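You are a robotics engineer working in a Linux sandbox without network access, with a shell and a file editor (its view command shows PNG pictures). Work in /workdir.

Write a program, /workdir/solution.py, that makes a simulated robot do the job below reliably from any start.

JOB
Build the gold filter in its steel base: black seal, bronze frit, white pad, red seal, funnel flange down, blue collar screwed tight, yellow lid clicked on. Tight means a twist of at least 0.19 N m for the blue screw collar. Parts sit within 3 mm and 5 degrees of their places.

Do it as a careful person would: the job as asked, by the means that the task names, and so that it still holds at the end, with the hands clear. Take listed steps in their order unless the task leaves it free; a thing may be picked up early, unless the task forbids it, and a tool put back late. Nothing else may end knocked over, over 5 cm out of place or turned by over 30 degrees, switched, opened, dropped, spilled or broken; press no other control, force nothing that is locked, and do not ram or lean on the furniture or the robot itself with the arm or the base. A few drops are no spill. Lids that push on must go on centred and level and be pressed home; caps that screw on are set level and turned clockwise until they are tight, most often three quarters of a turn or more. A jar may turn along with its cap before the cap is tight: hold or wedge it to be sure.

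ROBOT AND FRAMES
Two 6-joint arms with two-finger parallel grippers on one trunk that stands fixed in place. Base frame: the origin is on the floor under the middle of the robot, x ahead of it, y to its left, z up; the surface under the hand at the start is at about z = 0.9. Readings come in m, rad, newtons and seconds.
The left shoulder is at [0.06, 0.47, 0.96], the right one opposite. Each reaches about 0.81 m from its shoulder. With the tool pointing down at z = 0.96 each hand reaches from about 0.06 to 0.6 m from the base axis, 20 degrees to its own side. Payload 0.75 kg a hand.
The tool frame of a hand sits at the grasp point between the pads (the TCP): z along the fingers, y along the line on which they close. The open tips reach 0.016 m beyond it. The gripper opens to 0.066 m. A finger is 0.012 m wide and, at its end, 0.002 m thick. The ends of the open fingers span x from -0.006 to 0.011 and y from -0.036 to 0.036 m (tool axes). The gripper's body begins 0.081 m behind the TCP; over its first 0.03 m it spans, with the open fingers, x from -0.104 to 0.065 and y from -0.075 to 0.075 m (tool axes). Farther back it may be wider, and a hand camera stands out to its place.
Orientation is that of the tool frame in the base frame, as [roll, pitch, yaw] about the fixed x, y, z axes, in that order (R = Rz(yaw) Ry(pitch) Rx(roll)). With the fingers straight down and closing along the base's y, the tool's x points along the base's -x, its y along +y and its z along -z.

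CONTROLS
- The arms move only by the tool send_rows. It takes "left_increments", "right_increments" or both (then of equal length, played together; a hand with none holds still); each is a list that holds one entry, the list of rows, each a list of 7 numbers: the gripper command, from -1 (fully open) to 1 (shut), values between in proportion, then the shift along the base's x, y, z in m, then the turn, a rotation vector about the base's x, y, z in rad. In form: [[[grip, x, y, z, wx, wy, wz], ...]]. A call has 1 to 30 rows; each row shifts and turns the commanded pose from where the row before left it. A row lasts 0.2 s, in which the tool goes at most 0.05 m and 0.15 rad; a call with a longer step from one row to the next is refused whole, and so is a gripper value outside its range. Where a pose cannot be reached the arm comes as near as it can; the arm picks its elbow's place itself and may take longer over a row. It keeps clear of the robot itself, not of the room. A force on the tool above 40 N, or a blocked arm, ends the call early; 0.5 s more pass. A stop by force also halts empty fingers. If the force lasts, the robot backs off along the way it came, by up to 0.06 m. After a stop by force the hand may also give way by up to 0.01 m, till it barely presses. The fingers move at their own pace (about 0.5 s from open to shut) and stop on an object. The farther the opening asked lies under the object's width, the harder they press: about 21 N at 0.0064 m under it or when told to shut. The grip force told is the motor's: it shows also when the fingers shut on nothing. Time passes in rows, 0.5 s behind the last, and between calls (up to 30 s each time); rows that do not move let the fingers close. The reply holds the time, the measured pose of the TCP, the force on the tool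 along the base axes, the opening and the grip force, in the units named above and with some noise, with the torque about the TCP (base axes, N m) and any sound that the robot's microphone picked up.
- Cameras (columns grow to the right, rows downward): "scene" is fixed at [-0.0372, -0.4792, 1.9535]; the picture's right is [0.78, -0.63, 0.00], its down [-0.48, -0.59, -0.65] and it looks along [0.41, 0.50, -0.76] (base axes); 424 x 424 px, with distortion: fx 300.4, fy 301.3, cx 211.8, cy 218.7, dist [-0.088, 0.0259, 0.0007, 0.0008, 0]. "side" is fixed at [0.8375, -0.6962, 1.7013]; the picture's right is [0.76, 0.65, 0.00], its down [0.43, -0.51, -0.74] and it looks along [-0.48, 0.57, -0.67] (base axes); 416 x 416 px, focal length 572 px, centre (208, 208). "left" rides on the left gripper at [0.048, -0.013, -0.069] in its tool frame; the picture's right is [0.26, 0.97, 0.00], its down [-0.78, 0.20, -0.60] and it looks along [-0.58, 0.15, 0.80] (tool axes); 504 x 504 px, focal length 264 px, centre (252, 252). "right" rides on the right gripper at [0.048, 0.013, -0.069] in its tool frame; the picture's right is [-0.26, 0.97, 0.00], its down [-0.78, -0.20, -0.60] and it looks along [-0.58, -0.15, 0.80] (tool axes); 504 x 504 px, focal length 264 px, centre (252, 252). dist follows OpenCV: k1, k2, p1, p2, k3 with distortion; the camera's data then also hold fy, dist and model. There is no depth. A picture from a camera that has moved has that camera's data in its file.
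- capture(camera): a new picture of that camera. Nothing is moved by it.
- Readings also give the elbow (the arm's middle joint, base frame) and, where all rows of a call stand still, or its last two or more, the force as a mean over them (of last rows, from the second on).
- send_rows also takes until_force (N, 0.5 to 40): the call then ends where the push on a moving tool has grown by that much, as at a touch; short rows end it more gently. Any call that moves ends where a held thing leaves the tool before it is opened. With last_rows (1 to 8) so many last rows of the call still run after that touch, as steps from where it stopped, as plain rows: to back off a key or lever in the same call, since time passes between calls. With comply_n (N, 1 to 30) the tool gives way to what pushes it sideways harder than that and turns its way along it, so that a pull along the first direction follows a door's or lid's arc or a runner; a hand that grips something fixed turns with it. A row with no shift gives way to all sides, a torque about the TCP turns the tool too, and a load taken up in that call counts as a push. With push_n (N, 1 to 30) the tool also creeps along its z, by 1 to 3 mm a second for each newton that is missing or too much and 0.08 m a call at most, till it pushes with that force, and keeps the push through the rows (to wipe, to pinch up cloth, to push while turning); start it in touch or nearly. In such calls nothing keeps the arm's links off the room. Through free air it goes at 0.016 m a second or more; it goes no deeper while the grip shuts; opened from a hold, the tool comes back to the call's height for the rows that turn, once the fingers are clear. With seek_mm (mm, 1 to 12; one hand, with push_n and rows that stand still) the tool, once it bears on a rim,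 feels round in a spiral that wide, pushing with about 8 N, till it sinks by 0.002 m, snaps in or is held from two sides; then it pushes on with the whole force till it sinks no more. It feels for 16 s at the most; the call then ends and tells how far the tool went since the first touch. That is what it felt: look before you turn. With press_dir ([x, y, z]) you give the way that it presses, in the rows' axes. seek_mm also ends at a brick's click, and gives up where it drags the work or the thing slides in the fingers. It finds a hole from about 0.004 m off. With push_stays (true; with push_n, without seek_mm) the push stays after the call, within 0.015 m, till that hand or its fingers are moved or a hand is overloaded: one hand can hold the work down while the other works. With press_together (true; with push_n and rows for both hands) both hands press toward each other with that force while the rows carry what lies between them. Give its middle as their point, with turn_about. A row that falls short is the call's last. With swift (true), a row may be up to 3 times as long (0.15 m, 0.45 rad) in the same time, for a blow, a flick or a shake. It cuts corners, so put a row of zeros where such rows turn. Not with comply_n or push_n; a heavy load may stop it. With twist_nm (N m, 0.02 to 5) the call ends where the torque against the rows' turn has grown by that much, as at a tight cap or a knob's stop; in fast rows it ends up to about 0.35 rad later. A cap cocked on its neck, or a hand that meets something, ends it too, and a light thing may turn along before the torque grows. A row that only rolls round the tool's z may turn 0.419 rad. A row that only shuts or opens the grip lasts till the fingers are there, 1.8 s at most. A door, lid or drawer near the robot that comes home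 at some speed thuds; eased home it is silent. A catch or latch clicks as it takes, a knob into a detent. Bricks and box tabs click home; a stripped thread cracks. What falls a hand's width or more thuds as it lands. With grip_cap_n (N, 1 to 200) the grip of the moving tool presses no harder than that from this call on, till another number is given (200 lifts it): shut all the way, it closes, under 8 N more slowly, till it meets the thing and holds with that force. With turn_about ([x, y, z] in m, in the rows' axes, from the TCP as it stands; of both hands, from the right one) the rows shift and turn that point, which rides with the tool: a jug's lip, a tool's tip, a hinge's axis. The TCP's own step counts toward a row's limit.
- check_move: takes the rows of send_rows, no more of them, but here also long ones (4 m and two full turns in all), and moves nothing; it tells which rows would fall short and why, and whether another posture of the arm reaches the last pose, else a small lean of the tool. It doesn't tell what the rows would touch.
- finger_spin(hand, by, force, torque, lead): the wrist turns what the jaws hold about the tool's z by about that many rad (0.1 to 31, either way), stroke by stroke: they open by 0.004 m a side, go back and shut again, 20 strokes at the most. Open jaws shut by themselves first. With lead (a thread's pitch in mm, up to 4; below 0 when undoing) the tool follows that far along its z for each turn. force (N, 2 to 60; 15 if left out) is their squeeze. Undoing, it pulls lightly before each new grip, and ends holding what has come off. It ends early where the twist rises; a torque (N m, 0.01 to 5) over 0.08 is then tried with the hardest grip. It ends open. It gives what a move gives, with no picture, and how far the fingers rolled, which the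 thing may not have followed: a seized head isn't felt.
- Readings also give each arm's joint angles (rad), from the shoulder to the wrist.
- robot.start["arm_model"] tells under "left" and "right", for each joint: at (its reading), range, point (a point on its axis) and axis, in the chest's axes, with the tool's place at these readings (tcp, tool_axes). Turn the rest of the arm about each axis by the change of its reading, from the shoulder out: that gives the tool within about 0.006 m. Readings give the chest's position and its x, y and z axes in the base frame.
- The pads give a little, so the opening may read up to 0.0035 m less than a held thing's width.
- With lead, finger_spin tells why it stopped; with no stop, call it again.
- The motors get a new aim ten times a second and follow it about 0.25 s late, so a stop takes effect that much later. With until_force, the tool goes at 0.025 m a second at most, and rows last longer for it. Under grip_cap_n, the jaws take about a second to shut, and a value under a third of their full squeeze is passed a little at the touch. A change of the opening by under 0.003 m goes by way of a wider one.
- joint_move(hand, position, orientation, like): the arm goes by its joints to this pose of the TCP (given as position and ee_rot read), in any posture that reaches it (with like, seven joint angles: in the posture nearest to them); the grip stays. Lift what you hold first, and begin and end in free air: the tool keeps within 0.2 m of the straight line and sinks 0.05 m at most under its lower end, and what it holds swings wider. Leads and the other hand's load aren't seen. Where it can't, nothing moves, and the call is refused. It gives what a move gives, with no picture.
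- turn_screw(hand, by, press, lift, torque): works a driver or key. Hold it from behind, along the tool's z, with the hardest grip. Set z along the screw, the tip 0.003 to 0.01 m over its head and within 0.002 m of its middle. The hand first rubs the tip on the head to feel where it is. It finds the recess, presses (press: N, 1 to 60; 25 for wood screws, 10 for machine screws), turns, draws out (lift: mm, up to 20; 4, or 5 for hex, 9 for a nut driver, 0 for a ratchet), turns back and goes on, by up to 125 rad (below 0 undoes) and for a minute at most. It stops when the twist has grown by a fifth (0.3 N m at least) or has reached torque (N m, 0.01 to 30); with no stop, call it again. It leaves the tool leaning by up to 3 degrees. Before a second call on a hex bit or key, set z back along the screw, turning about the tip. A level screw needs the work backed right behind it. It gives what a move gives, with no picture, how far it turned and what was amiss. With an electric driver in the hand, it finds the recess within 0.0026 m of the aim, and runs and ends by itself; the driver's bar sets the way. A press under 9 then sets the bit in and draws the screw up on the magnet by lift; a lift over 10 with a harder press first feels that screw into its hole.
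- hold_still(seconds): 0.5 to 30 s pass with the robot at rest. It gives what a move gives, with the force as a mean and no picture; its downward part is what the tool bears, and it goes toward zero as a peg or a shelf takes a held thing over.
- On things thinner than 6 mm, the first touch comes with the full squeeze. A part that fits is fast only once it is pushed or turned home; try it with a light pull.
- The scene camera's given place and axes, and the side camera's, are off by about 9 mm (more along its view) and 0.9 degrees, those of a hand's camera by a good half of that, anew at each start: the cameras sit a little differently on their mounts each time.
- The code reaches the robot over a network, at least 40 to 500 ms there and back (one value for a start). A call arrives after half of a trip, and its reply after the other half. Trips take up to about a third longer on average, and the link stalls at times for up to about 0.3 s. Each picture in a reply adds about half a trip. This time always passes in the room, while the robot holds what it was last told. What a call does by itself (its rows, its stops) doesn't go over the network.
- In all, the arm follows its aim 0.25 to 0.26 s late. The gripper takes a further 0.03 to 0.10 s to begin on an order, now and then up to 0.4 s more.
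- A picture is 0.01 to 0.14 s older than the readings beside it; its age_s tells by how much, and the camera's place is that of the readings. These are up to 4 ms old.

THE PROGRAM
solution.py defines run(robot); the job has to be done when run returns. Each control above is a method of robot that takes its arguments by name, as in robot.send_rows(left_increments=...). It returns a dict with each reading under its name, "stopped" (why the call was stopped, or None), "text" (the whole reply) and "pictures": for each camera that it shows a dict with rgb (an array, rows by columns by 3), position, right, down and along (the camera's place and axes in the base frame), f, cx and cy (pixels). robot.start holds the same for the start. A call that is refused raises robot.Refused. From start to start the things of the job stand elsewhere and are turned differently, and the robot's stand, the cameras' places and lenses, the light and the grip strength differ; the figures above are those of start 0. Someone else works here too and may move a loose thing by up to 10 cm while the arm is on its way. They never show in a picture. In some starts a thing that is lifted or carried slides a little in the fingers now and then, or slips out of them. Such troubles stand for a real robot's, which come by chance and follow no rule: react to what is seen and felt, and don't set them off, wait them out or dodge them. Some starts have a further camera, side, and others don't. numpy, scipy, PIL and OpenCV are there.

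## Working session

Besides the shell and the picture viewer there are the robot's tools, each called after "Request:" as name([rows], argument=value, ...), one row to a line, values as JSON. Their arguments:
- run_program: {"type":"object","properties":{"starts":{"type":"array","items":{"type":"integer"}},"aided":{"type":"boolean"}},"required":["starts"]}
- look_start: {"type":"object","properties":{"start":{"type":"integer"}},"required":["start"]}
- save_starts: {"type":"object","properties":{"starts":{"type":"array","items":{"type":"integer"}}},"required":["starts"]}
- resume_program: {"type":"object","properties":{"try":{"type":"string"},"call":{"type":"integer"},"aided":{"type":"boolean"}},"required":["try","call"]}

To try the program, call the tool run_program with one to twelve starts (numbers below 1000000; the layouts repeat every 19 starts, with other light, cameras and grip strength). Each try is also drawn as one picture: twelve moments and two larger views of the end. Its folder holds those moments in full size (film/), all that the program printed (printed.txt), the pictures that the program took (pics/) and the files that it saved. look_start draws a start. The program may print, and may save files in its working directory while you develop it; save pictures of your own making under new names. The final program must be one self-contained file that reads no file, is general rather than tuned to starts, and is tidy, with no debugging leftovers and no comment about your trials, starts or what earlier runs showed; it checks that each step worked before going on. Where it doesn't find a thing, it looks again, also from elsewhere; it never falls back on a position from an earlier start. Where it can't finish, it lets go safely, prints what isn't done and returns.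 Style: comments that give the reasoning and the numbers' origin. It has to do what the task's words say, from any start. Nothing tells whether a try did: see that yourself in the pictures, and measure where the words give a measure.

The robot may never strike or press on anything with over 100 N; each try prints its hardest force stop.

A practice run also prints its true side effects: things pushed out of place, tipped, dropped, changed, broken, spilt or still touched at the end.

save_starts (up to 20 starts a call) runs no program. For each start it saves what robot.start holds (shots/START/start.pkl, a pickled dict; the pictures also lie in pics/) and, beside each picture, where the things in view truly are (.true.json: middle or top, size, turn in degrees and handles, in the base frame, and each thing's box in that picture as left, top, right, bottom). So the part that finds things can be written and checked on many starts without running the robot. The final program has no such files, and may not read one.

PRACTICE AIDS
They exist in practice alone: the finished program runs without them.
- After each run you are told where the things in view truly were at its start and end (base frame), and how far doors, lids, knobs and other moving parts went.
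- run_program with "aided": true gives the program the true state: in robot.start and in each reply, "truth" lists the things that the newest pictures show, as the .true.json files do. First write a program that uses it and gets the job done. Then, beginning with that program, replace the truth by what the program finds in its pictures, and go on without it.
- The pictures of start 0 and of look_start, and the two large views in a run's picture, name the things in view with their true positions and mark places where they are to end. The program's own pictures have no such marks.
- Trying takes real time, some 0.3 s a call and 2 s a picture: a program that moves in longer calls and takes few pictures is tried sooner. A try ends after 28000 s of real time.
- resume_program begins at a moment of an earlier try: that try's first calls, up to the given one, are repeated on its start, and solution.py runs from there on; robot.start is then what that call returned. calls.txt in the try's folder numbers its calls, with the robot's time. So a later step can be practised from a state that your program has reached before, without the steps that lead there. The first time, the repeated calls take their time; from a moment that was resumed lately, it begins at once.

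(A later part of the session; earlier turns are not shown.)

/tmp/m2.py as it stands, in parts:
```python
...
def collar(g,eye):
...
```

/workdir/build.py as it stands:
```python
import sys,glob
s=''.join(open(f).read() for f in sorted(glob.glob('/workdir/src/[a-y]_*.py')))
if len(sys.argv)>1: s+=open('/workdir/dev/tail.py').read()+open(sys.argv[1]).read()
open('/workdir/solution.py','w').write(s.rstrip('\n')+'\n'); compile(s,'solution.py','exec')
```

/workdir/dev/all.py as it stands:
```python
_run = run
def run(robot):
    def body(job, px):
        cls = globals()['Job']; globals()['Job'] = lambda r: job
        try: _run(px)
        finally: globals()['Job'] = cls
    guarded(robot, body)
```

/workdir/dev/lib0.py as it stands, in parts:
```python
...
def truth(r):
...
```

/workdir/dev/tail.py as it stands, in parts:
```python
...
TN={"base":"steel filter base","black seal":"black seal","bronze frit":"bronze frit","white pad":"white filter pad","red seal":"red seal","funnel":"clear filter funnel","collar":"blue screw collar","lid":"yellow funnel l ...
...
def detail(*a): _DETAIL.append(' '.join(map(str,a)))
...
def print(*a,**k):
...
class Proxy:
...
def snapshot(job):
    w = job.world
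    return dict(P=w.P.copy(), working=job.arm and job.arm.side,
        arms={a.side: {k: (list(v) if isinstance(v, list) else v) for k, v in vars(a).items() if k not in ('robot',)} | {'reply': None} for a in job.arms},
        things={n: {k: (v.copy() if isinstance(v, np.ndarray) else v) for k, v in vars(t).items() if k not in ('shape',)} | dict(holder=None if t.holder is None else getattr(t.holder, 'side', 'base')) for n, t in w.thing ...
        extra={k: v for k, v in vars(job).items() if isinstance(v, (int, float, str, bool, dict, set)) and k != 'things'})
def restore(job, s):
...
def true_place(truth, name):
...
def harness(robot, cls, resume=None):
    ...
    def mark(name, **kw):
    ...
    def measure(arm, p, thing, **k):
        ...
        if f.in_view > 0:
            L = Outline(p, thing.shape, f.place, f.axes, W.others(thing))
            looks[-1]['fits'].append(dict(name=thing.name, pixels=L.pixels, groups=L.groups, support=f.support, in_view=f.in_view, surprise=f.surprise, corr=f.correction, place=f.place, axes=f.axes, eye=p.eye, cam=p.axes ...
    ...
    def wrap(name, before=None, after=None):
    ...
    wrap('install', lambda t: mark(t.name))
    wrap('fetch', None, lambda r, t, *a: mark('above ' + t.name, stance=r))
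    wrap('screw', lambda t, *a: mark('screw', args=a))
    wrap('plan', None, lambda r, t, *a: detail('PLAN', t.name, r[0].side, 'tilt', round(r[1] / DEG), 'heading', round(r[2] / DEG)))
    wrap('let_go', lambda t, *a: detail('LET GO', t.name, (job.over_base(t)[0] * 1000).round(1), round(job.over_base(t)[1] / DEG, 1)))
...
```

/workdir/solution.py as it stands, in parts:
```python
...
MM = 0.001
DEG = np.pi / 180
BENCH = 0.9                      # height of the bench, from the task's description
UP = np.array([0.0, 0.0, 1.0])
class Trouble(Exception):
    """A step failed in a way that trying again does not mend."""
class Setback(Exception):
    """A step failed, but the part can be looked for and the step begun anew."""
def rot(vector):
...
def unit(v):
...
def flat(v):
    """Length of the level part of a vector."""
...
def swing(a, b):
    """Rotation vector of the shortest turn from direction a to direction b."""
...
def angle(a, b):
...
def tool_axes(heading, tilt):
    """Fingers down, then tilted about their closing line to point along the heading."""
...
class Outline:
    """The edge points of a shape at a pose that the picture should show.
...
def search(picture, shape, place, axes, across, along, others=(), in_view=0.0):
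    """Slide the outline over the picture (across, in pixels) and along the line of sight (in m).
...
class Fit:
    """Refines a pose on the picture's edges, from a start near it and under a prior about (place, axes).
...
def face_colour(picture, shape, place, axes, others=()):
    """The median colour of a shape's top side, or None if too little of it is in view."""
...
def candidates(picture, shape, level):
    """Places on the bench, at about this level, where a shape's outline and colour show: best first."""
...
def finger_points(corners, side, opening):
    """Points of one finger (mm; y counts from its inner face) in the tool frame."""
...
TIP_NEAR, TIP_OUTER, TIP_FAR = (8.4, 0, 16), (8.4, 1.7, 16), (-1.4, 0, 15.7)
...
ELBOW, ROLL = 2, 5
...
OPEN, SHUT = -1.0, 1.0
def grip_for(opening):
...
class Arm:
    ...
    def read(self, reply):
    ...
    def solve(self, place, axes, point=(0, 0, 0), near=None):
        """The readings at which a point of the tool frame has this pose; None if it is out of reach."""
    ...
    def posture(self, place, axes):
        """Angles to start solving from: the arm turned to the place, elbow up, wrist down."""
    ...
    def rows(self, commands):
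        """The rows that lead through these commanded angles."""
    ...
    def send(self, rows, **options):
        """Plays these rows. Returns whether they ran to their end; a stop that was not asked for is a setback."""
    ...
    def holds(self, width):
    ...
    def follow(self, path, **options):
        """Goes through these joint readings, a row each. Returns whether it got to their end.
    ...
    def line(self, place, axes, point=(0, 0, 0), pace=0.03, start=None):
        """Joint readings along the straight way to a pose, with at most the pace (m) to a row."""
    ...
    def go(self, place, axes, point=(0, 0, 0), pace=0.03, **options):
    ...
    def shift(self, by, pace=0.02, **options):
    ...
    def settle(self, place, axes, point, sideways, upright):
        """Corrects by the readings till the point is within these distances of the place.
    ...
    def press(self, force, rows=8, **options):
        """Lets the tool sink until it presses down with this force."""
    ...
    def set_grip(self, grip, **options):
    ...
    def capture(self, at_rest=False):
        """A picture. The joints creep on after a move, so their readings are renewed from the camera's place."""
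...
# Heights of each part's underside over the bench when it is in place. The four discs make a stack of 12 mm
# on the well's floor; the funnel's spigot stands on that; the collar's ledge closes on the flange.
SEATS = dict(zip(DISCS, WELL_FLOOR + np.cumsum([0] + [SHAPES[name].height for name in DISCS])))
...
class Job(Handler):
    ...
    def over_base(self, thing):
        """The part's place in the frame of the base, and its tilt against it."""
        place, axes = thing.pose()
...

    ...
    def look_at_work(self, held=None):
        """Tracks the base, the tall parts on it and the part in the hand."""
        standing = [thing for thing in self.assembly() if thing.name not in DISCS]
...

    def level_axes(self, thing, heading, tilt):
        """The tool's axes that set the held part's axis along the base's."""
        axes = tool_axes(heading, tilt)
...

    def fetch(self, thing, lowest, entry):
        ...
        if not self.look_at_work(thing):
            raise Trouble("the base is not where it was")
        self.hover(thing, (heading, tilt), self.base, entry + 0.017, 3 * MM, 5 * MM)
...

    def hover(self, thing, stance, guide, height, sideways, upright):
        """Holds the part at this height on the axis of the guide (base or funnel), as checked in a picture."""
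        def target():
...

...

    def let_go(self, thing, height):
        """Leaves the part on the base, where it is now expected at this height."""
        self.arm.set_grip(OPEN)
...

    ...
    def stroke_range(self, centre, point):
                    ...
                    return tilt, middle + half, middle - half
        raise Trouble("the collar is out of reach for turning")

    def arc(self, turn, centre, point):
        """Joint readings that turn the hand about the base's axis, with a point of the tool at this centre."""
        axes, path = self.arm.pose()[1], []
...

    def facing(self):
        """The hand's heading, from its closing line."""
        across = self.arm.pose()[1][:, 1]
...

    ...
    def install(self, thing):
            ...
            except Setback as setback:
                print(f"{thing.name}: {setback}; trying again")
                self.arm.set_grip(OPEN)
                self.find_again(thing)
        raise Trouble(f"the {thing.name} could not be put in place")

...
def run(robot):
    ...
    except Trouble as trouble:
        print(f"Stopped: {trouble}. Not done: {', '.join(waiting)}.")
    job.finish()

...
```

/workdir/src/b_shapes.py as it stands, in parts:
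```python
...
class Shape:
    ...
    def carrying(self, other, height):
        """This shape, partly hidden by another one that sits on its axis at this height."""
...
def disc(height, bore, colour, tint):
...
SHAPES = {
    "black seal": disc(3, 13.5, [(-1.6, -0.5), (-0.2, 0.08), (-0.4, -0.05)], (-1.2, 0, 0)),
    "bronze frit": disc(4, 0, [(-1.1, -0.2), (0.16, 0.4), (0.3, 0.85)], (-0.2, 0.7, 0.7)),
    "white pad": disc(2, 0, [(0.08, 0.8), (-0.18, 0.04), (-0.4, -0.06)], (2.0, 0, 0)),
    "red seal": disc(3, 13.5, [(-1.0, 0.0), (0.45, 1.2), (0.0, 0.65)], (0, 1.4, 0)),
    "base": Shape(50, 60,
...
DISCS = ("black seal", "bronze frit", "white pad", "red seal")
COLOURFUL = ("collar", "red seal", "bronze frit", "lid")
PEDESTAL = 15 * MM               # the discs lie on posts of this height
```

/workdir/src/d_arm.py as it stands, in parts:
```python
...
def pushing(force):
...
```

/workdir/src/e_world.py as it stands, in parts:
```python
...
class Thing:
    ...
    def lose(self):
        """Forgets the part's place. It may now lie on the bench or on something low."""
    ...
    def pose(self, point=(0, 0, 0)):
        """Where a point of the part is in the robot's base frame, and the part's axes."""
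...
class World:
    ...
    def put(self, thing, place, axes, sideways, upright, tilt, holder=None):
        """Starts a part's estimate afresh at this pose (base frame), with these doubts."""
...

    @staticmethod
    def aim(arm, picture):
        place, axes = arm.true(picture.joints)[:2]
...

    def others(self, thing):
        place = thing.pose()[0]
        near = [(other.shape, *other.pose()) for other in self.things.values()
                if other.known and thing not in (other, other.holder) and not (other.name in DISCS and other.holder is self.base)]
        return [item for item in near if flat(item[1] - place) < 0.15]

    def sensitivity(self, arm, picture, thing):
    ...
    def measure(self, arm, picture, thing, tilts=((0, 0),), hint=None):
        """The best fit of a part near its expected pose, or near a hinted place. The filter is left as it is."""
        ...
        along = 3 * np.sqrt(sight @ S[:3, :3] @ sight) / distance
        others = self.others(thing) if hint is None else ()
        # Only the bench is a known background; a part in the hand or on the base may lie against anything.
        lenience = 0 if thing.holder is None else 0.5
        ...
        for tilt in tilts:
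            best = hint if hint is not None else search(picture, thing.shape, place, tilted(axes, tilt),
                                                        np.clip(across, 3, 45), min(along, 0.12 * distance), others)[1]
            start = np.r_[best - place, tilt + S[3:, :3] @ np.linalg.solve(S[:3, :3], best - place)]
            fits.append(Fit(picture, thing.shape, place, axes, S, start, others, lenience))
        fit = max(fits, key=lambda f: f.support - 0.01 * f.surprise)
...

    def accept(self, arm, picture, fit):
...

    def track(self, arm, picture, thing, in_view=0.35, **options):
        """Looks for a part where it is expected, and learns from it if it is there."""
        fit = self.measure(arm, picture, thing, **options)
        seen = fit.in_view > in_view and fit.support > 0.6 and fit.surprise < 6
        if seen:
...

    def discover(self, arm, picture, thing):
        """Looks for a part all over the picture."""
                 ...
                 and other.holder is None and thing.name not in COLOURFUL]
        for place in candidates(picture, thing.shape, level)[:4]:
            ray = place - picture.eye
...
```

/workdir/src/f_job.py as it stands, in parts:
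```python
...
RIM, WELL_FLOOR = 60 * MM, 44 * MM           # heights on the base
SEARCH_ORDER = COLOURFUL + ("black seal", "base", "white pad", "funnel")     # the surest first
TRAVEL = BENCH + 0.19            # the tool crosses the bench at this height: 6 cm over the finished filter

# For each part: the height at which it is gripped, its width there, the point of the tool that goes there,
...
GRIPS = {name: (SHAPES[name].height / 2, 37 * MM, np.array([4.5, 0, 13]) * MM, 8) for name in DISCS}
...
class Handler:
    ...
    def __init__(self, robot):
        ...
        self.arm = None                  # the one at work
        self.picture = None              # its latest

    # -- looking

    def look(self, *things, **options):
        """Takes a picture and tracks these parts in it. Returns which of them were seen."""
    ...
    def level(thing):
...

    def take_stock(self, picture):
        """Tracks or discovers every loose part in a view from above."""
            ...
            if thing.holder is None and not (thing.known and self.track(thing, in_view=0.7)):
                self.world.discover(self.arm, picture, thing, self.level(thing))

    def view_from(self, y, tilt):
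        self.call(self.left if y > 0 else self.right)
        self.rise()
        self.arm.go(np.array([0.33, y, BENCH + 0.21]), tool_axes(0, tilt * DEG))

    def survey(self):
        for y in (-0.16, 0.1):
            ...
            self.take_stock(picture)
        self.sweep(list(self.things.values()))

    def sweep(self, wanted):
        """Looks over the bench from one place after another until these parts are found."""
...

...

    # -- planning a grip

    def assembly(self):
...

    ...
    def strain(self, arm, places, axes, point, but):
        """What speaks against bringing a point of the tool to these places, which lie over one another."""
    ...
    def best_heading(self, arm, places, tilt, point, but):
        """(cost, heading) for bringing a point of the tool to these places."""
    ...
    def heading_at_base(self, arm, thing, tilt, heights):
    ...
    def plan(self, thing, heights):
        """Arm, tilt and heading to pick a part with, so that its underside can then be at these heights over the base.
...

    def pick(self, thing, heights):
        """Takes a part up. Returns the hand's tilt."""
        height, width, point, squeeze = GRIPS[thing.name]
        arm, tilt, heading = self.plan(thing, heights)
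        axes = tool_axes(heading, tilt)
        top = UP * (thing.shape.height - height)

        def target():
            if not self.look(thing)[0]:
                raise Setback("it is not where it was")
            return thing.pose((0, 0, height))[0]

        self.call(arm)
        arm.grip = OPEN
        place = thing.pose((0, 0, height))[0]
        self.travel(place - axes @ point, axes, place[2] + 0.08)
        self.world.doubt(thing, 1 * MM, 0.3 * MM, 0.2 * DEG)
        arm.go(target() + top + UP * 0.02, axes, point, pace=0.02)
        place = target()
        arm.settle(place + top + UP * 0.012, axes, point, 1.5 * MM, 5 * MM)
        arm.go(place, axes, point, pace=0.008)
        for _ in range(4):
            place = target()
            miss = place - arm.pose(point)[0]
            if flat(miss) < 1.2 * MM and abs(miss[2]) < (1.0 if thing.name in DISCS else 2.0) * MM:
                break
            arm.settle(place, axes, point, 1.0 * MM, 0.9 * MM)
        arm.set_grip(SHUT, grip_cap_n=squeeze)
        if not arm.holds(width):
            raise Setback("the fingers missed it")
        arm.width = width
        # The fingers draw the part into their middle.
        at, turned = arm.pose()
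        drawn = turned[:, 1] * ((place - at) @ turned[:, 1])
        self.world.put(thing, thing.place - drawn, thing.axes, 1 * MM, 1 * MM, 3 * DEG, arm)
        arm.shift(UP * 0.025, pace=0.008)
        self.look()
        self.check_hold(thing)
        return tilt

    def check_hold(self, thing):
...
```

```bash
cd /workdir && python - <<'E'
def sub(path, a, b, count=1):
    s=open(path).read(); assert a in s, (path,a); open(path,'w').write(s.replace(a,b,count))
sub('src/e_world.py','''    def others(self, thing):
        place = thing.pose()[0]
        near = [(other.shape, *other.pose()) for other in self.things.values()
                if other.known and thing not in (other, other.holder) and not (other.name in DISCS and other.holder is self.base)]
        return [item for item in near if flat(item[1] - place) < 0.15]
''','''    def laden(self, thing):
        """The part's shape, partly hidden by what sits on it."""
        shape = thing.shape
        for other in self.things.values():
            if other.holder is thing:
                shape = shape.carrying(other.shape, other.place[2])
        return shape

    def others(self, thing):
        """The shapes and poses of the other parts that may hide it."""
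        place = thing.pose()[0]
        near = [(other.shape, *other.pose()) for other in self.things.values() if other.known
                and thing not in (other, other.holder) and not (other.name in DISCS and other.holder is self.base)]
        return [item for item in near if flat(item[1] - place) < 0.15]
''')
sub('src/e_world.py','''        others = self.others(thing) if hint is None else ()
''','''        shape, others = self.laden(thing), self.others(thing) if hint is None else ()
''')
sub('src/e_world.py','search(picture, thing.shape, place, tilted','search(picture, shape, place, tilted')
sub('src/e_world.py','Fit(picture, thing.shape, place','Fit(picture, shape, place')
sub('src/e_world.py','candidates(picture, thing.shape, level)','candidates(picture, self.laden(thing), level)')
sub('dev/tail.py','Outline(p, thing.shape, f.place','Outline(p, W.laden(thing), f.place')

s=open('src/f_job.py').read()
s=s.replace('''TRAVEL = BENCH + 0.19            # the tool crosses the bench at this height: 6 cm over the finished filter
''','''VIEWING = BENCH + 0.21           # from this height a hand's camera takes in about 0.4 m of the bench
# Further views, as (y, the hand's tilt in degrees): along the bench, and towards its back and its front.
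VIEWS = [(0.02, 20), (0.2, 15), (-0.07, 20), (-0.26, 15), (-0.18, 28), (-0.34, 0), (-0.1, -5), (0.1, -5), (0.12, 28), (0.26, 5)]
''')
s=s.replace('''        self.picture = None              # its latest
''','''        self.picture = None              # its latest
        self.source = None               # the tool's pose when it took the part that it holds
        self.tilt = None                 # and its tilt
''')
a=s.index('    @staticmethod\n    def level(thing)'); b=s.index('    def take_stock')
s=s[:a]+s[b:]
s=s.replace('self.world.discover(self.arm, picture, thing, self.level(thing))','self.world.discover(self.arm, picture, thing)')
a=s.index('    def view_from'); b=s.index('    def survey')
s=s[:a]+'''    def view_from(self, y, tilt):
        self.call(self.left if y > 0 else self.right)
        self.rise()
        self.arm.go(np.array([0.33, y, VIEWING]), tool_axes(0, tilt * DEG))

'''+s[b:]
s=s.replace('self.sweep(list(self.things.values()))','self.sweep(list(self.things.values()), VIEWS)')
a=s.index('    def sweep'); b=s.index('    # -- planning a grip')
s=s[:a]+'''    def sweep(self, wanted, views):
        """Looks over the bench from one place after another until these parts are found."""
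        for view in views:
            if all(thing.known for thing in wanted):
                return
            self.view_from(*view)
            self.take_stock(self.arm.capture())
        missing = [thing.name for thing in wanted if not thing.known]
        if missing:
            raise Trouble("not found: " + ", ".join(missing))

    def find_again(self, thing):
        """Looks for a lost part near the hand first, then all over the bench."""
        y = np.clip(self.arm.pose()[0][1], -0.3, 0.25)
        self.sweep([thing], [(y, 10), (y, -8)] + sorted(VIEWS, key=lambda view: abs(view[0] - y)))

    # -- getting about

    def held(self):
        return next((thing for thing in self.things.values() if thing.holder is self.arm), None)

    def cruise(self):
        """The tool's height for crossing the bench: what hangs lowest stays 35 mm over the tallest part."""
        standing = [thing for thing in self.things.values() if thing.known and thing.holder not in self.arms]
        tallest = max([BENCH + RIM] + [thing.pose()[0][2] + thing.shape.height for thing in standing])
        hang = self.arm.pose()[0][2] - self.held().pose()[0][2] if self.held() else 0
        return tallest + 0.035 + max(hang, 0.02)

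    def park(self):
        place = np.array([0.24, 0.38 if self.arm is self.left else -0.38, BENCH + 0.24])
        self.rise()
        self.arm.go(place, tool_axes(self.arm.heading(place), 0))

    def call(self, arm):
        """One arm works at a time; the other waits at its side."""
        if self.arm is not arm:
            self.arm = self.left if arm is self.right else self.right
            self.park()
            self.arm = arm

    def raised(self, place, axes, height):
        """The tool's place at this height over another, drawn in towards the shoulder as far as its reach demands."""
        inward = unit((self.arm.shoulder - place) * (1, 1, 0))
        for back in np.arange(0, 0.2, 0.01):
            above = np.r_[place[:2], max(height, place[2])] + inward * back
            joints = self.arm.solve(above, axes, near=self.arm.posture(above, axes))
            if joints is not None and joints[ELBOW] > 0.5:
                return above
        raise Trouble(f"the {self.arm.side} arm cannot get above {np.round(place, 3)}")

    def way_up(self):
        """The stops from here to the height for crossing, straight up at first."""
        (place, axes), cruise = self.arm.pose(), self.cruise()
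        return [(self.raised(place, axes, height), axes) for height in (min(place[2] + 0.04, cruise), cruise)
                if place[2] < cruise - 0.01]

    def through(self, stops):
        path = []
        for stop in stops:
            path += self.arm.line(*stop, start=path[-1] if path else None)
        self.arm.follow(path)

    def rise(self):
        self.through(self.way_up())

    def travel(self, place, axes, height):
        """Over everything to the given height above a pose of the tool."""
        goal = self.raised(place, axes, height)
        stops = [(goal, axes)]
        if flat(goal - self.arm.pose()[0]) > 0.03:
            stops = self.way_up() + [(self.raised(place, axes, self.cruise()), axes)] + stops
        self.through(stops)

'''+s[b:]
a=s.index('    def pick(')
s=s[:a]+'''    def pick(self, thing, heights):
        """Takes a part up, with a grip that can bring it to these heights over the base."""
        height, width, point, squeeze = GRIPS[thing.name]
        arm, self.tilt, heading = self.plan(thing, heights)
        axes = tool_axes(heading, self.tilt)
        top = UP * (thing.shape.height - height)

        def target():
            if not self.look(thing)[0]:
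                thing.lose()
                raise Setback("it is not where it was")
            return thing.pose((0, 0, height))[0]

        self.call(arm)
        arm.grip = OPEN
        place = thing.pose((0, 0, height))[0]
        self.travel(place - axes @ point, axes, place[2] + 0.08)
        self.world.doubt(thing, 1 * MM, 0.3 * MM, 0.2 * DEG)
        arm.go(target() + top + UP * 0.02, axes, point, pace=0.02)
        place = target()
        arm.settle(place + top + UP * 0.012, axes, point, 1.5 * MM, 5 * MM)
        arm.go(place, axes, point, pace=0.008)
        for _ in range(4):
            place = target()
            miss = place - arm.pose(point)[0]
            if flat(miss) < 1.2 * MM and abs(miss[2]) < (1.0 if thing.name in DISCS else 2.0) * MM:
                break
            arm.settle(place, axes, point, 1.0 * MM, 0.9 * MM)
        self.source = arm.pose()
        arm.set_grip(SHUT, grip_cap_n=squeeze)
        if not arm.holds(width):
            thing.lose()
            raise Setback("the fingers missed it")
        arm.width = width
        # The fingers draw the part into their middle.
        at, turned = arm.pose()
        drawn = turned[:, 1] * ((place - at) @ turned[:, 1])
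        self.world.put(thing, thing.place - drawn, thing.axes, 1 * MM, 1 * MM, 3 * DEG, arm)
        arm.shift(UP * 0.025, pace=0.008)
        self.look()
        self.check_hold(thing)

    def check_hold(self, thing):
        """Finds the part in the fingers, in the latest picture. It may have slid or pivoted between the pads."""
        self.world.doubt(thing, 0.15 * MM, 0.15 * MM, 0.4 * DEG)
        fit = self.world.measure(self.arm, self.picture, thing)
        if fit.support > 0.7 and fit.surprise < 4:
            self.world.accept(self.arm, self.picture, fit)
            return
        self.world.doubt(thing, 3 * MM, 3 * MM, 10 * DEG)
        pivot = thing.axes[1, :2]
        if not self.track(thing, in_view=0.15, tilts=[pivot * turn * DEG for turn in (0, 8, -8, 16, -16)]):
            raise Setback("it is not seen in the fingers")

    def put_back(self):
        """Sets the held part down where it was taken from."""
        place, axes = self.source
        self.travel(place, axes, place[2] + 0.025)
        self.arm.settle(place + UP * 0.012, axes, (0, 0, 0), 1.5 * MM, 4 * MM)
        self.arm.go(place, axes, pace=0.006)
        self.arm.set_grip(OPEN)
'''
open('src/f_job.py','w').write(s)
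E
cat > src/g_steps.py <<'E'

# ---------------------------------------------------------------- the steps

# Heights of each part's underside over the bench when it is in place. The four discs make a stack of 12 mm
# on the well's floor; the funnel's spigot stands on that; the collar's ledge closes on the flange.
SEATS = dict(zip(DISCS, WELL_FLOOR + np.cumsum([0] + [SHAPES[name].height for name in DISCS])))
SEATS.update({"funnel": 56 * MM, "collar": 50 * MM, "lid": 108 * MM})
FUNNEL_TOP = 116 * MM
THREAD_TOP = 54 * MM             # where the collar rests before it is turned
THREAD = 720 * DEG               # two turns of 2 mm from there to its seat; the twist builds up over the last 25 degrees
TIGHT = 0.19                     # N m, from the task
TWIST_FRICTION = 0.11            # N m: about the most that the wrist reads while the collar turns freely

# The lowest height to which the hand brings each part, and the height that the part has to get over first.
WAYS_IN = {name: (RIM, RIM + 4 * MM) for name in DISCS}
WAYS_IN.update({"funnel": (SEATS["funnel"], RIM), "collar": (THREAD_TOP, FUNNEL_TOP), "lid": (SEATS["lid"], FUNNEL_TOP)})


class Job(Handler):
    """The seven parts, in their order. Each is picked, set on the base, and then checked and made fast."""

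    def __init__(self, robot):
        super().__init__(robot)
        self.funnel = self.things["funnel"]
        self.turned = 0.0                # how far the collar has been screwed on

    def over_base(self, thing):
        """The part's place in the frame of the base, and its tilt against it."""
        place, axes = thing.pose()
        return (place - self.base.place) @ self.base.axes, angle(axes[:, 2], self.base.axes[:, 2])

    def height(self, thing):
        return self.over_base(thing)[0][2]

    def look_at_work(self, but=None):
        """Tracks the base, the tall parts on it and the part in the hand."""
        standing = [thing for thing in self.assembly() if thing.name not in DISCS and thing is not but]
        if not any(self.look(*standing, in_view=0.12)):
            self.world.doubt(self.base, 6 * MM, 0, 0)
            if not any([self.track(thing, in_view=0.12) for thing in standing]):
                self.base.lose()
                raise Setback("the base is not where it was")
        if self.held():
            self.check_hold(self.held())

    def level_axes(self, thing, heading):
        """The tool's axes that set the held part's axis along the base's."""
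        axes = tool_axes(heading, self.tilt)
        return rot(swing(axes @ thing.axes[:, 2], self.base.axes[:, 2])) @ axes

    def carry(self, thing, heights):
        """Brings the held part over the base, to the upper of these heights. Returns the hand's heading."""
        self.call(thing.holder)
        heading = self.heading_at_base(self.arm, thing, self.tilt, heights)[1]
        if heading is None:
            raise Setback("this grip does not reach the base")
        axes = self.level_axes(thing, heading)
        above = self.base.pose((0, 0, heights[1] + 0.02))[0] - axes @ thing.place
        self.travel(above, axes, above[2])
        self.world.doubt(self.base, 1 * MM, 0.2 * MM, 0.1 * DEG)
        self.look_at_work()
        self.hover(thing, heading, self.base, heights[1] - 3 * MM, 3 * MM, 5 * MM)
        return heading

    def hover(self, thing, heading, guide, height, sideways, upright):
        """Holds the part at this height on the axis of the guide (base or funnel), as checked in a picture."""
        def target():
            return guide.pose((0, 0, height - (0 if guide is self.base else self.height(guide))))[0]

        for _ in range(5):
            self.arm.settle(target(), self.level_axes(thing, heading), thing.place, 0.8 * sideways, 0.8 * upright)
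            self.look_at_work()
            miss = target() - thing.pose()[0]
            if flat(miss) < sideways and abs(miss[2]) < upright:
                return

    def sink(self, thing, goal):
        """Lowers the held part past this height. Where it catches, it feels for the way under a light push."""
        self.arm.shift(UP * (goal - 2 * MM - self.height(thing)), pace=0.003)
        for options in (None, {}, {"seek_mm": 2.5}, {"seek_mm": 4}):
            if options is not None:
                self.arm.press(8 if options else 5, 5, **options)
            self.world.doubt(thing, 0.3 * MM, 0.5 * MM, 1 * DEG)
            self.look_at_work()
            if self.height(thing) < goal:
                return True
        return False

    def let_go(self, thing, height):
        """Leaves the part on the base, where it is now expected at this height."""
        self.arm.set_grip(OPEN)
        self.world.put(thing, *self.base.pose((0, 0, height)), 0.7 * MM, 1.5 * MM, 1.5 * DEG, self.base)

    def stand_back(self):
        """Takes the open hand up and back, so that its camera has the whole work in view."""
        self.arm.shift(UP * 0.025 - self.arm.pose()[1][:, 2] * 0.025, pace=0.01)

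    def inspect(self, thing, heights):
        """Finds a tall part on the base, near one of these heights. Returns its height and whether it is true."""
        for attempt in range(3):
            if attempt:
                self.stand_back()
            self.look_at_work(but=thing)
            for sideways, upright, tilt in ((0.7 * MM, 1.5 * MM, 1.5 * DEG), (3 * MM, 3 * MM, 6 * DEG)):
                for height in heights:
                    self.world.put(thing, *self.base.pose((0, 0, height)), sideways, upright, tilt, self.base)
                    if self.track(thing, in_view=0.2, support=0.7):
                        place, tilt = self.over_base(thing)
                        return place[2], flat(place) < 2.5 * MM and tilt < 4 * DEG
        thing.lose()
        raise Setback("it is not on the base")

    def take_off(self, thing, why):
        """Counts a part that sits badly as loose, so that it is picked from where it is and set on anew."""
        self.world.put(thing, *thing.pose(), 0.5 * MM, 0.5 * MM, 1 * DEG)
        raise Setback(why)

    def poke(self, point, height, force, opening=0.0):
        """Presses the fingertips down at a point of the base's frame, from just over this height."""
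        arm, tips = self.arm, np.array([3.5, 0, 16]) * MM
        place = self.base.pose((*point, height + 6 * MM))[0]
        for tilt in np.arange(0, 53, 4) * DEG:
            heading = self.best_heading(arm, [place, place - UP * 0.02], tilt, tips, self.assembly())[1]
            if heading is not None:
                break
        else:
            raise Trouble("the base is out of reach")
        axes = tool_axes(heading, tilt)
        self.travel(place - axes @ tips, axes, place[2] + 0.03)
        self.look_at_work()
        arm.set_grip(grip_for(opening))
        arm.settle(self.base.pose((*point, height + 6 * MM))[0], axes, tips, 1 * MM, 2 * MM)
        arm.shift(UP * -8 * MM, pace=0.003)
        arm.press(force, 10)
        arm.shift(UP * 0.03, pace=0.01)
        arm.set_grip(OPEN)

    # -- discs

    def set_disc(self, thing, heading):
        """The fingers do not fit into the well beside a disc, so it is let go just over the rim."""
        corners = np.vstack([finger_points([TIP_NEAR, TIP_FAR], side, self.arm.opening) for side in (1, -1)])
        overhang = max(0, -((corners - thing.place) @ thing.axes[:, 2]).min())
        self.hover(thing, heading, self.base, RIM + overhang + 2.5 * MM, 0.9 * MM, 1.8 * MM)
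        self.let_go(thing, SEATS[thing.name])

    def in_well(self, thing):
        """Whether the well shows the disc's colour, and whether it shows its edges lying flat on its seat."""
        self.stand_back()
        self.look_at_work()
        place, axes = self.base.pose((0, 0, SEATS[thing.name]))
        walls = [(self.base.shape, *self.base.pose())]
        colour = face_colour(self.picture, thing.shape, place, axes, walls)
        doubt = np.diag(np.array([0.6 * MM, 0.6 * MM, 0.5 * MM, 1 * DEG, 1 * DEG]) ** 2)
        fit = Fit(self.picture, SUNK[thing.name], place, axes, doubt, np.zeros(5), walls, 1)
        self.seen = (colour, fit)
        return colour is not None, fit.support > 0.7 and fit.surprise < 4

    def secure_disc(self, thing):
        self.in_well(thing)

    # -- funnel

    def set_funnel(self, thing, heading):
        for _ in range(3):
            self.hover(thing, heading, self.base, RIM + 5 * MM, 0.9 * MM, 2 * MM)
            if self.sink(thing, RIM - 1 * MM):
                self.arm.press(6, 5)
                self.let_go(thing, SEATS["funnel"])
                return
        raise Setback("it does not go into the well")

    def secure_funnel(self, thing):
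        self.stand_back()
        height, true = self.inspect(thing, [SEATS["funnel"], RIM])
        # Its faint edges read about 1 mm high; on the rim, or on a disc that is askew, it would stand 4 mm high.
        if height > SEATS["funnel"] + 3 * MM or not true:
            self.take_off(thing, "it does not stand in the well")

    # -- collar

    def set_collar(self, thing, heading):
        for _ in range(3):
            # The skirt has 3.7 mm of play round the tube, but the ledge, 16 mm higher up, only 0.5 mm.
            self.hover(thing, heading, self.funnel, FUNNEL_TOP + 6 * MM, 1.5 * MM, 3 * MM)
            self.hover(thing, heading, self.funnel, FUNNEL_TOP - 10 * MM, 0.7 * MM, 2.5 * MM)
            if self.sink(thing, FUNNEL_TOP - 19 * MM):
                # The tube guides it over the neck better than the soft arm does.
                self.hover(thing, heading, self.base, RIM + 4 * MM, 1 * MM, 3 * MM)
                self.let_go(thing, THREAD_TOP)
                return
        raise Setback("it does not go over the funnel")

    def stroke_range(self, centre, point):
        """The arm and the least tilt with which a hand can swing widely round the collar, and the ends of that swing."""
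        for tilt in np.arange(0, 53, 4) * DEG:
            for arm in sorted(self.arms, key=lambda each: each is not self.arm):
                middle = arm.heading(centre)
                for half in np.array([45, 40, 35, 30]) * DEG:
                    if all(np.isfinite(self.strain(arm, [centre], tool_axes(middle + end, tilt), point, self.assembly()))
                           for end in (half, -half)):
                        return arm, tilt, middle + half, middle - half
        raise Trouble("the collar is out of reach for turning")

    def facing(self):
        """The hand's heading, from its closing line."""
        across = self.arm.pose()[1][:, 1]
        return np.arctan2(-across[0], across[1])

    def arc(self, turn, centre, point, step, start=None):
        """Joint readings that turn the hand about the base's axis, with a point of the tool at this centre."""
        path = [self.arm.joints if start is None else start]
        axes = self.arm.true(path[0])[1]
        for share in np.linspace(0, 1, int(abs(turn) / step) + 2)[1:]:
            path += self.arm.line(centre, rot(self.base.axes[:, 2] * turn * share) @ axes, point, start=path[-1])[-1:]
        return path[1:]

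    def grip_collar(self, collar, axes):
        """Comes down round the collar from just over it, and takes it with the hardest grip: it must not slide."""
        arm = self.arm
        height, width, point, _ = GRIPS["collar"]
        self.look_at_work()
        centre = self.base.pose((0, 0, self.height(collar) + height))[0]
        arm.settle(centre + UP * 0.02, axes, point, 2 * MM, 5 * MM)
        arm.go(centre, axes, point, pace=0.008)
        arm.settle(centre, axes, point, 1 * MM, 2.5 * MM)
        arm.set_grip(SHUT, grip_cap_n=200)
        if not arm.holds(width):
            raise Setback("the fingers missed it")

    def stroke(self, last, twists):
        """Turns the collar clockwise up to the hand's last heading, and notes the twist near the thread's end.

        A push of 5 N starts the thread, and lets the base's friction hold 0.5 N m instead of 0.3.
        """
        arm, point = self.arm, GRIPS["collar"][2]
        free = THREAD - 50 * DEG - self.turned
        while not tight(twists) and self.facing() > last + 5 * DEG:
            before, centre = self.facing(), arm.pose(point)[0]
            if free > 10 * DEG:
                arm.follow(self.arc(-min(free, before - last), centre, point, 0.1), twist_nm=0.3, **pushing(5))
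                free = 0
            else:
                arm.send(arm.rows([arm.joints] + self.arc(-6 * DEG, centre, point, 2.1 * DEG)), **pushing(5))
                twists.append(arm.reply[arm.side + "_moment"][2])
            self.turned += before - self.facing()

    def secure_collar(self, collar):
        height, _, point, _ = GRIPS["collar"]
        self.stand_back()
        resting = THREAD_TOP - (THREAD_TOP - SEATS["collar"]) * min(self.turned / THREAD, 1)
        if self.inspect(collar, [resting, RIM, FUNNEL_TOP - 16 * MM, FUNNEL_TOP])[0] > RIM + 5 * MM:
            self.take_off(collar, "it is stuck on the funnel")
        centre = collar.pose((0, 0, height))[0]
        arm, tilt, first, last = self.stroke_range(centre, point)
        axes = tool_axes(first, tilt)
        self.call(arm)
        self.travel(centre - axes @ point, axes, centre[2] + 0.06)
        twists = []
        while True:
            self.grip_collar(collar, axes)
            self.stroke(last, twists)
            arm.set_grip(OPEN)
            self.world.doubt(self.base, 2 * MM, 0.1 * MM, 0.1 * DEG)
            self.world.doubt(collar, 0.3 * MM, 2 * MM, 1 * DEG)
            if tight(twists) or self.turned > THREAD + 120 * DEG:
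                break
            # The hand turns back above the collar, where its fingers are 13 mm clear of the tube.
            centre = arm.pose(point)[0] + UP * 0.022
            lift = arm.line(centre, arm.pose()[1], point, pace=0.012)
            arm.follow(lift + self.arc(first - self.facing(), centre, point, 0.1, lift[-1]))
        self.stand_back()
        height, true = self.inspect(collar, [SEATS["collar"], THREAD_TOP, RIM])
        if not (tight(twists) and true and height < SEATS["collar"] + 2.5 * MM):
            self.turned = THREAD * np.clip((THREAD_TOP - height) / (THREAD_TOP - SEATS["collar"]), 0, 1)
            raise Setback("it is not screwed home")
        print(f"collar: turned by {self.turned / DEG:.0f} degrees, twist {max(twists):.2f} N m")

    # -- lid

    def clicked(self):
        return any("snap" in line or "click" in line for arm in self.arms for line in arm.heard)

    def set_lid(self, thing, heading):
        for arm in self.arms:
            arm.heard.clear()
        for _ in range(3):
            self.hover(thing, heading, self.funnel, FUNNEL_TOP + 5 * MM, 0.7 * MM, 2 * MM)
            if self.sink(thing, FUNNEL_TOP - 2 * MM):
                # It clicks at 10 to 15 N; more than 18 N would slide the pads off it.
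                for force in (12, 15, 18):
                    if not self.clicked():
                        self.arm.press(force)
                self.let_go(thing, SEATS["lid"])
                return
        raise Setback("it does not go onto the funnel")

    def secure_lid(self, thing):
        for force in (20, 26, None):
            self.stand_back()
            height, true = self.inspect(thing, [SEATS["lid"], FUNNEL_TOP - 4 * MM, FUNNEL_TOP])
            if true and self.clicked() and height < SEATS["lid"] + 2.5 * MM:
                return
            if not true or force is None:
                self.take_off(thing, "it does not click on")
            self.poke((0, 0), height + thing.shape.height, force)

    # -- all of it

    def recover(self, thing):
        """Frees the hand after a setback, and settles where the part is to be looked for."""
        if thing.holder is not self.arm:
            self.arm.set_grip(OPEN)
        elif self.base.known and flat(self.over_base(thing)[0]) < 0.03 and (
                self.arm.width is None or self.height(thing) < WAYS_IN[thing.name][1]):
            self.let_go(thing, SEATS[thing.name])
        elif self.arm.width is None:
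            self.arm.set_grip(OPEN)
            thing.lose()
        elif self.base.known:
            self.put_back()
            thing.lose()

    def install(self, thing):
        set_on, secure = {"funnel": (self.set_funnel, self.secure_funnel), "collar": (self.set_collar, self.secure_collar),
                          "lid": (self.set_lid, self.secure_lid)}.get(thing.name, (self.set_disc, self.secure_disc))
        lowest, entry = WAYS_IN[thing.name]
        heights = (lowest, entry + 0.02)
        for attempt in range(8):
            try:
                if attempt:
                    self.recover(thing)
                for each in (self.base, thing):
                    if not each.known:
                        self.find_again(each)
                if thing.holder is None:
                    self.pick(thing, heights)
                if thing.holder is not self.base:
                    set_on(thing, self.carry(thing, heights))
                secure(thing)
                return
            except Setback as setback:
                print(f"{thing.name}: {setback}; trying again")
        raise Trouble(f"the {thing.name} could not be put in place")

    def finish(self):
        """Sets down what a hand still holds, and takes the hands clear."""
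        for thing in self.things.values():
            if thing.holder in self.arms:
                self.call(thing.holder)
                self.base.known = True
                self.recover(thing)
        self.arm.set_grip(OPEN)
        self.park()


def tight(twists):
    """The joints stick and slip, so one high reading proves little: it takes three, or one of twice the need."""
    firm = [twist for twist in twists if twist > TIGHT + TWIST_FRICTION]
    return len(firm) >= 3 or (len(firm) == 2 and max(firm) > 2 * TIGHT + TWIST_FRICTION)


def run(robot):
    job = Job(robot)
    waiting = list(SEATS)
    try:
        job.survey()
        while waiting:
            job.install(job.things[waiting[0]])
            waiting.pop(0)
    except (Trouble, Setback) as trouble:
        print(f"Stopped: {trouble}. Not done: {', '.join(waiting)}.")
    try:
        job.finish()
    except (Trouble, Setback) as trouble:
        print(f"The hand could not be parked: {trouble}.")
E
python - <<'E'
def sub(path, a, b, count=1):
    s=open(path).read(); assert a in s, (path,a); open(path,'w').write(s.replace(a,b,count))
sub('/workdir/src/e_world.py','def track(self, arm, picture, thing, in_view=0.35, **options):','def track(self, arm, picture, thing, in_view=0.35, support=0.6, **options):')
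sub('/workdir/src/e_world.py','fit.support > 0.6','fit.support > support')
sub('/workdir/src/b_shapes.py','COLOURFUL = ','''# The well's wall mirrors a disc that lies in it, so there its edges are sought without regard to its tint.
SUNK = {name: disc(SHAPES[name].height / MM, SHAPES[name].solids[0, 0] / MM, SHAPES[name].colour, None) for name in DISCS}
COLOURFUL = ''')
T='/workdir/dev/tail.py'
sub(T,"""    wrap('fetch', None, lambda r, t, *a: mark('above ' + t.name, stance=r))
    wrap('screw', lambda t, *a: mark('screw', args=a))
""","""    wrap('carry', lambda t, *a: mark('carry ' + t.name), lambda r, t, *a: mark('above ' + t.name, heading=r))
    for n in ('disc', 'funnel', 'collar', 'lid'): wrap('secure_' + n, lambda t: mark('secure ' + t.name))
    wrap('recover', lambda t: mark('recover ' + t.name))
    wrap('stroke', None, lambda r, last, tw: detail('STROKE', round(job.turned / DEG), tw))
    def well(r, t):
        c, f = job.seen; looks[-1]['well'] = t.name; tt = px.truth.get(TN[t.name]); b = true_place(px.truth, 'base')
        detail('WELL', t.name, 'L%d' % (len(looks) - 1), r, c, 'sup %.2f view %.2f surp %.1f' % (f.support, f.in_view, f.surprise), (f.correction[:3] * 1000).round(1), tt and b is not None and ('TRUE', ((true_place(px.truth, t.name) - b + UP * (0.03 - t.shape.height / 2)) * 1000).round(0), tt['tilt']))
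    wrap('in_well', None, well)
""")
sub(T,"isinstance(v, (int, float, str, bool, dict, set)) and k != 'things'","(isinstance(v, (int, float, str, bool, dict, set)) or k == 'source') and k != 'things'")
E
python build.py dev/all.py && python -m pyflakes solution.py 2>/dev/null | head
```

```text
(no output)
```

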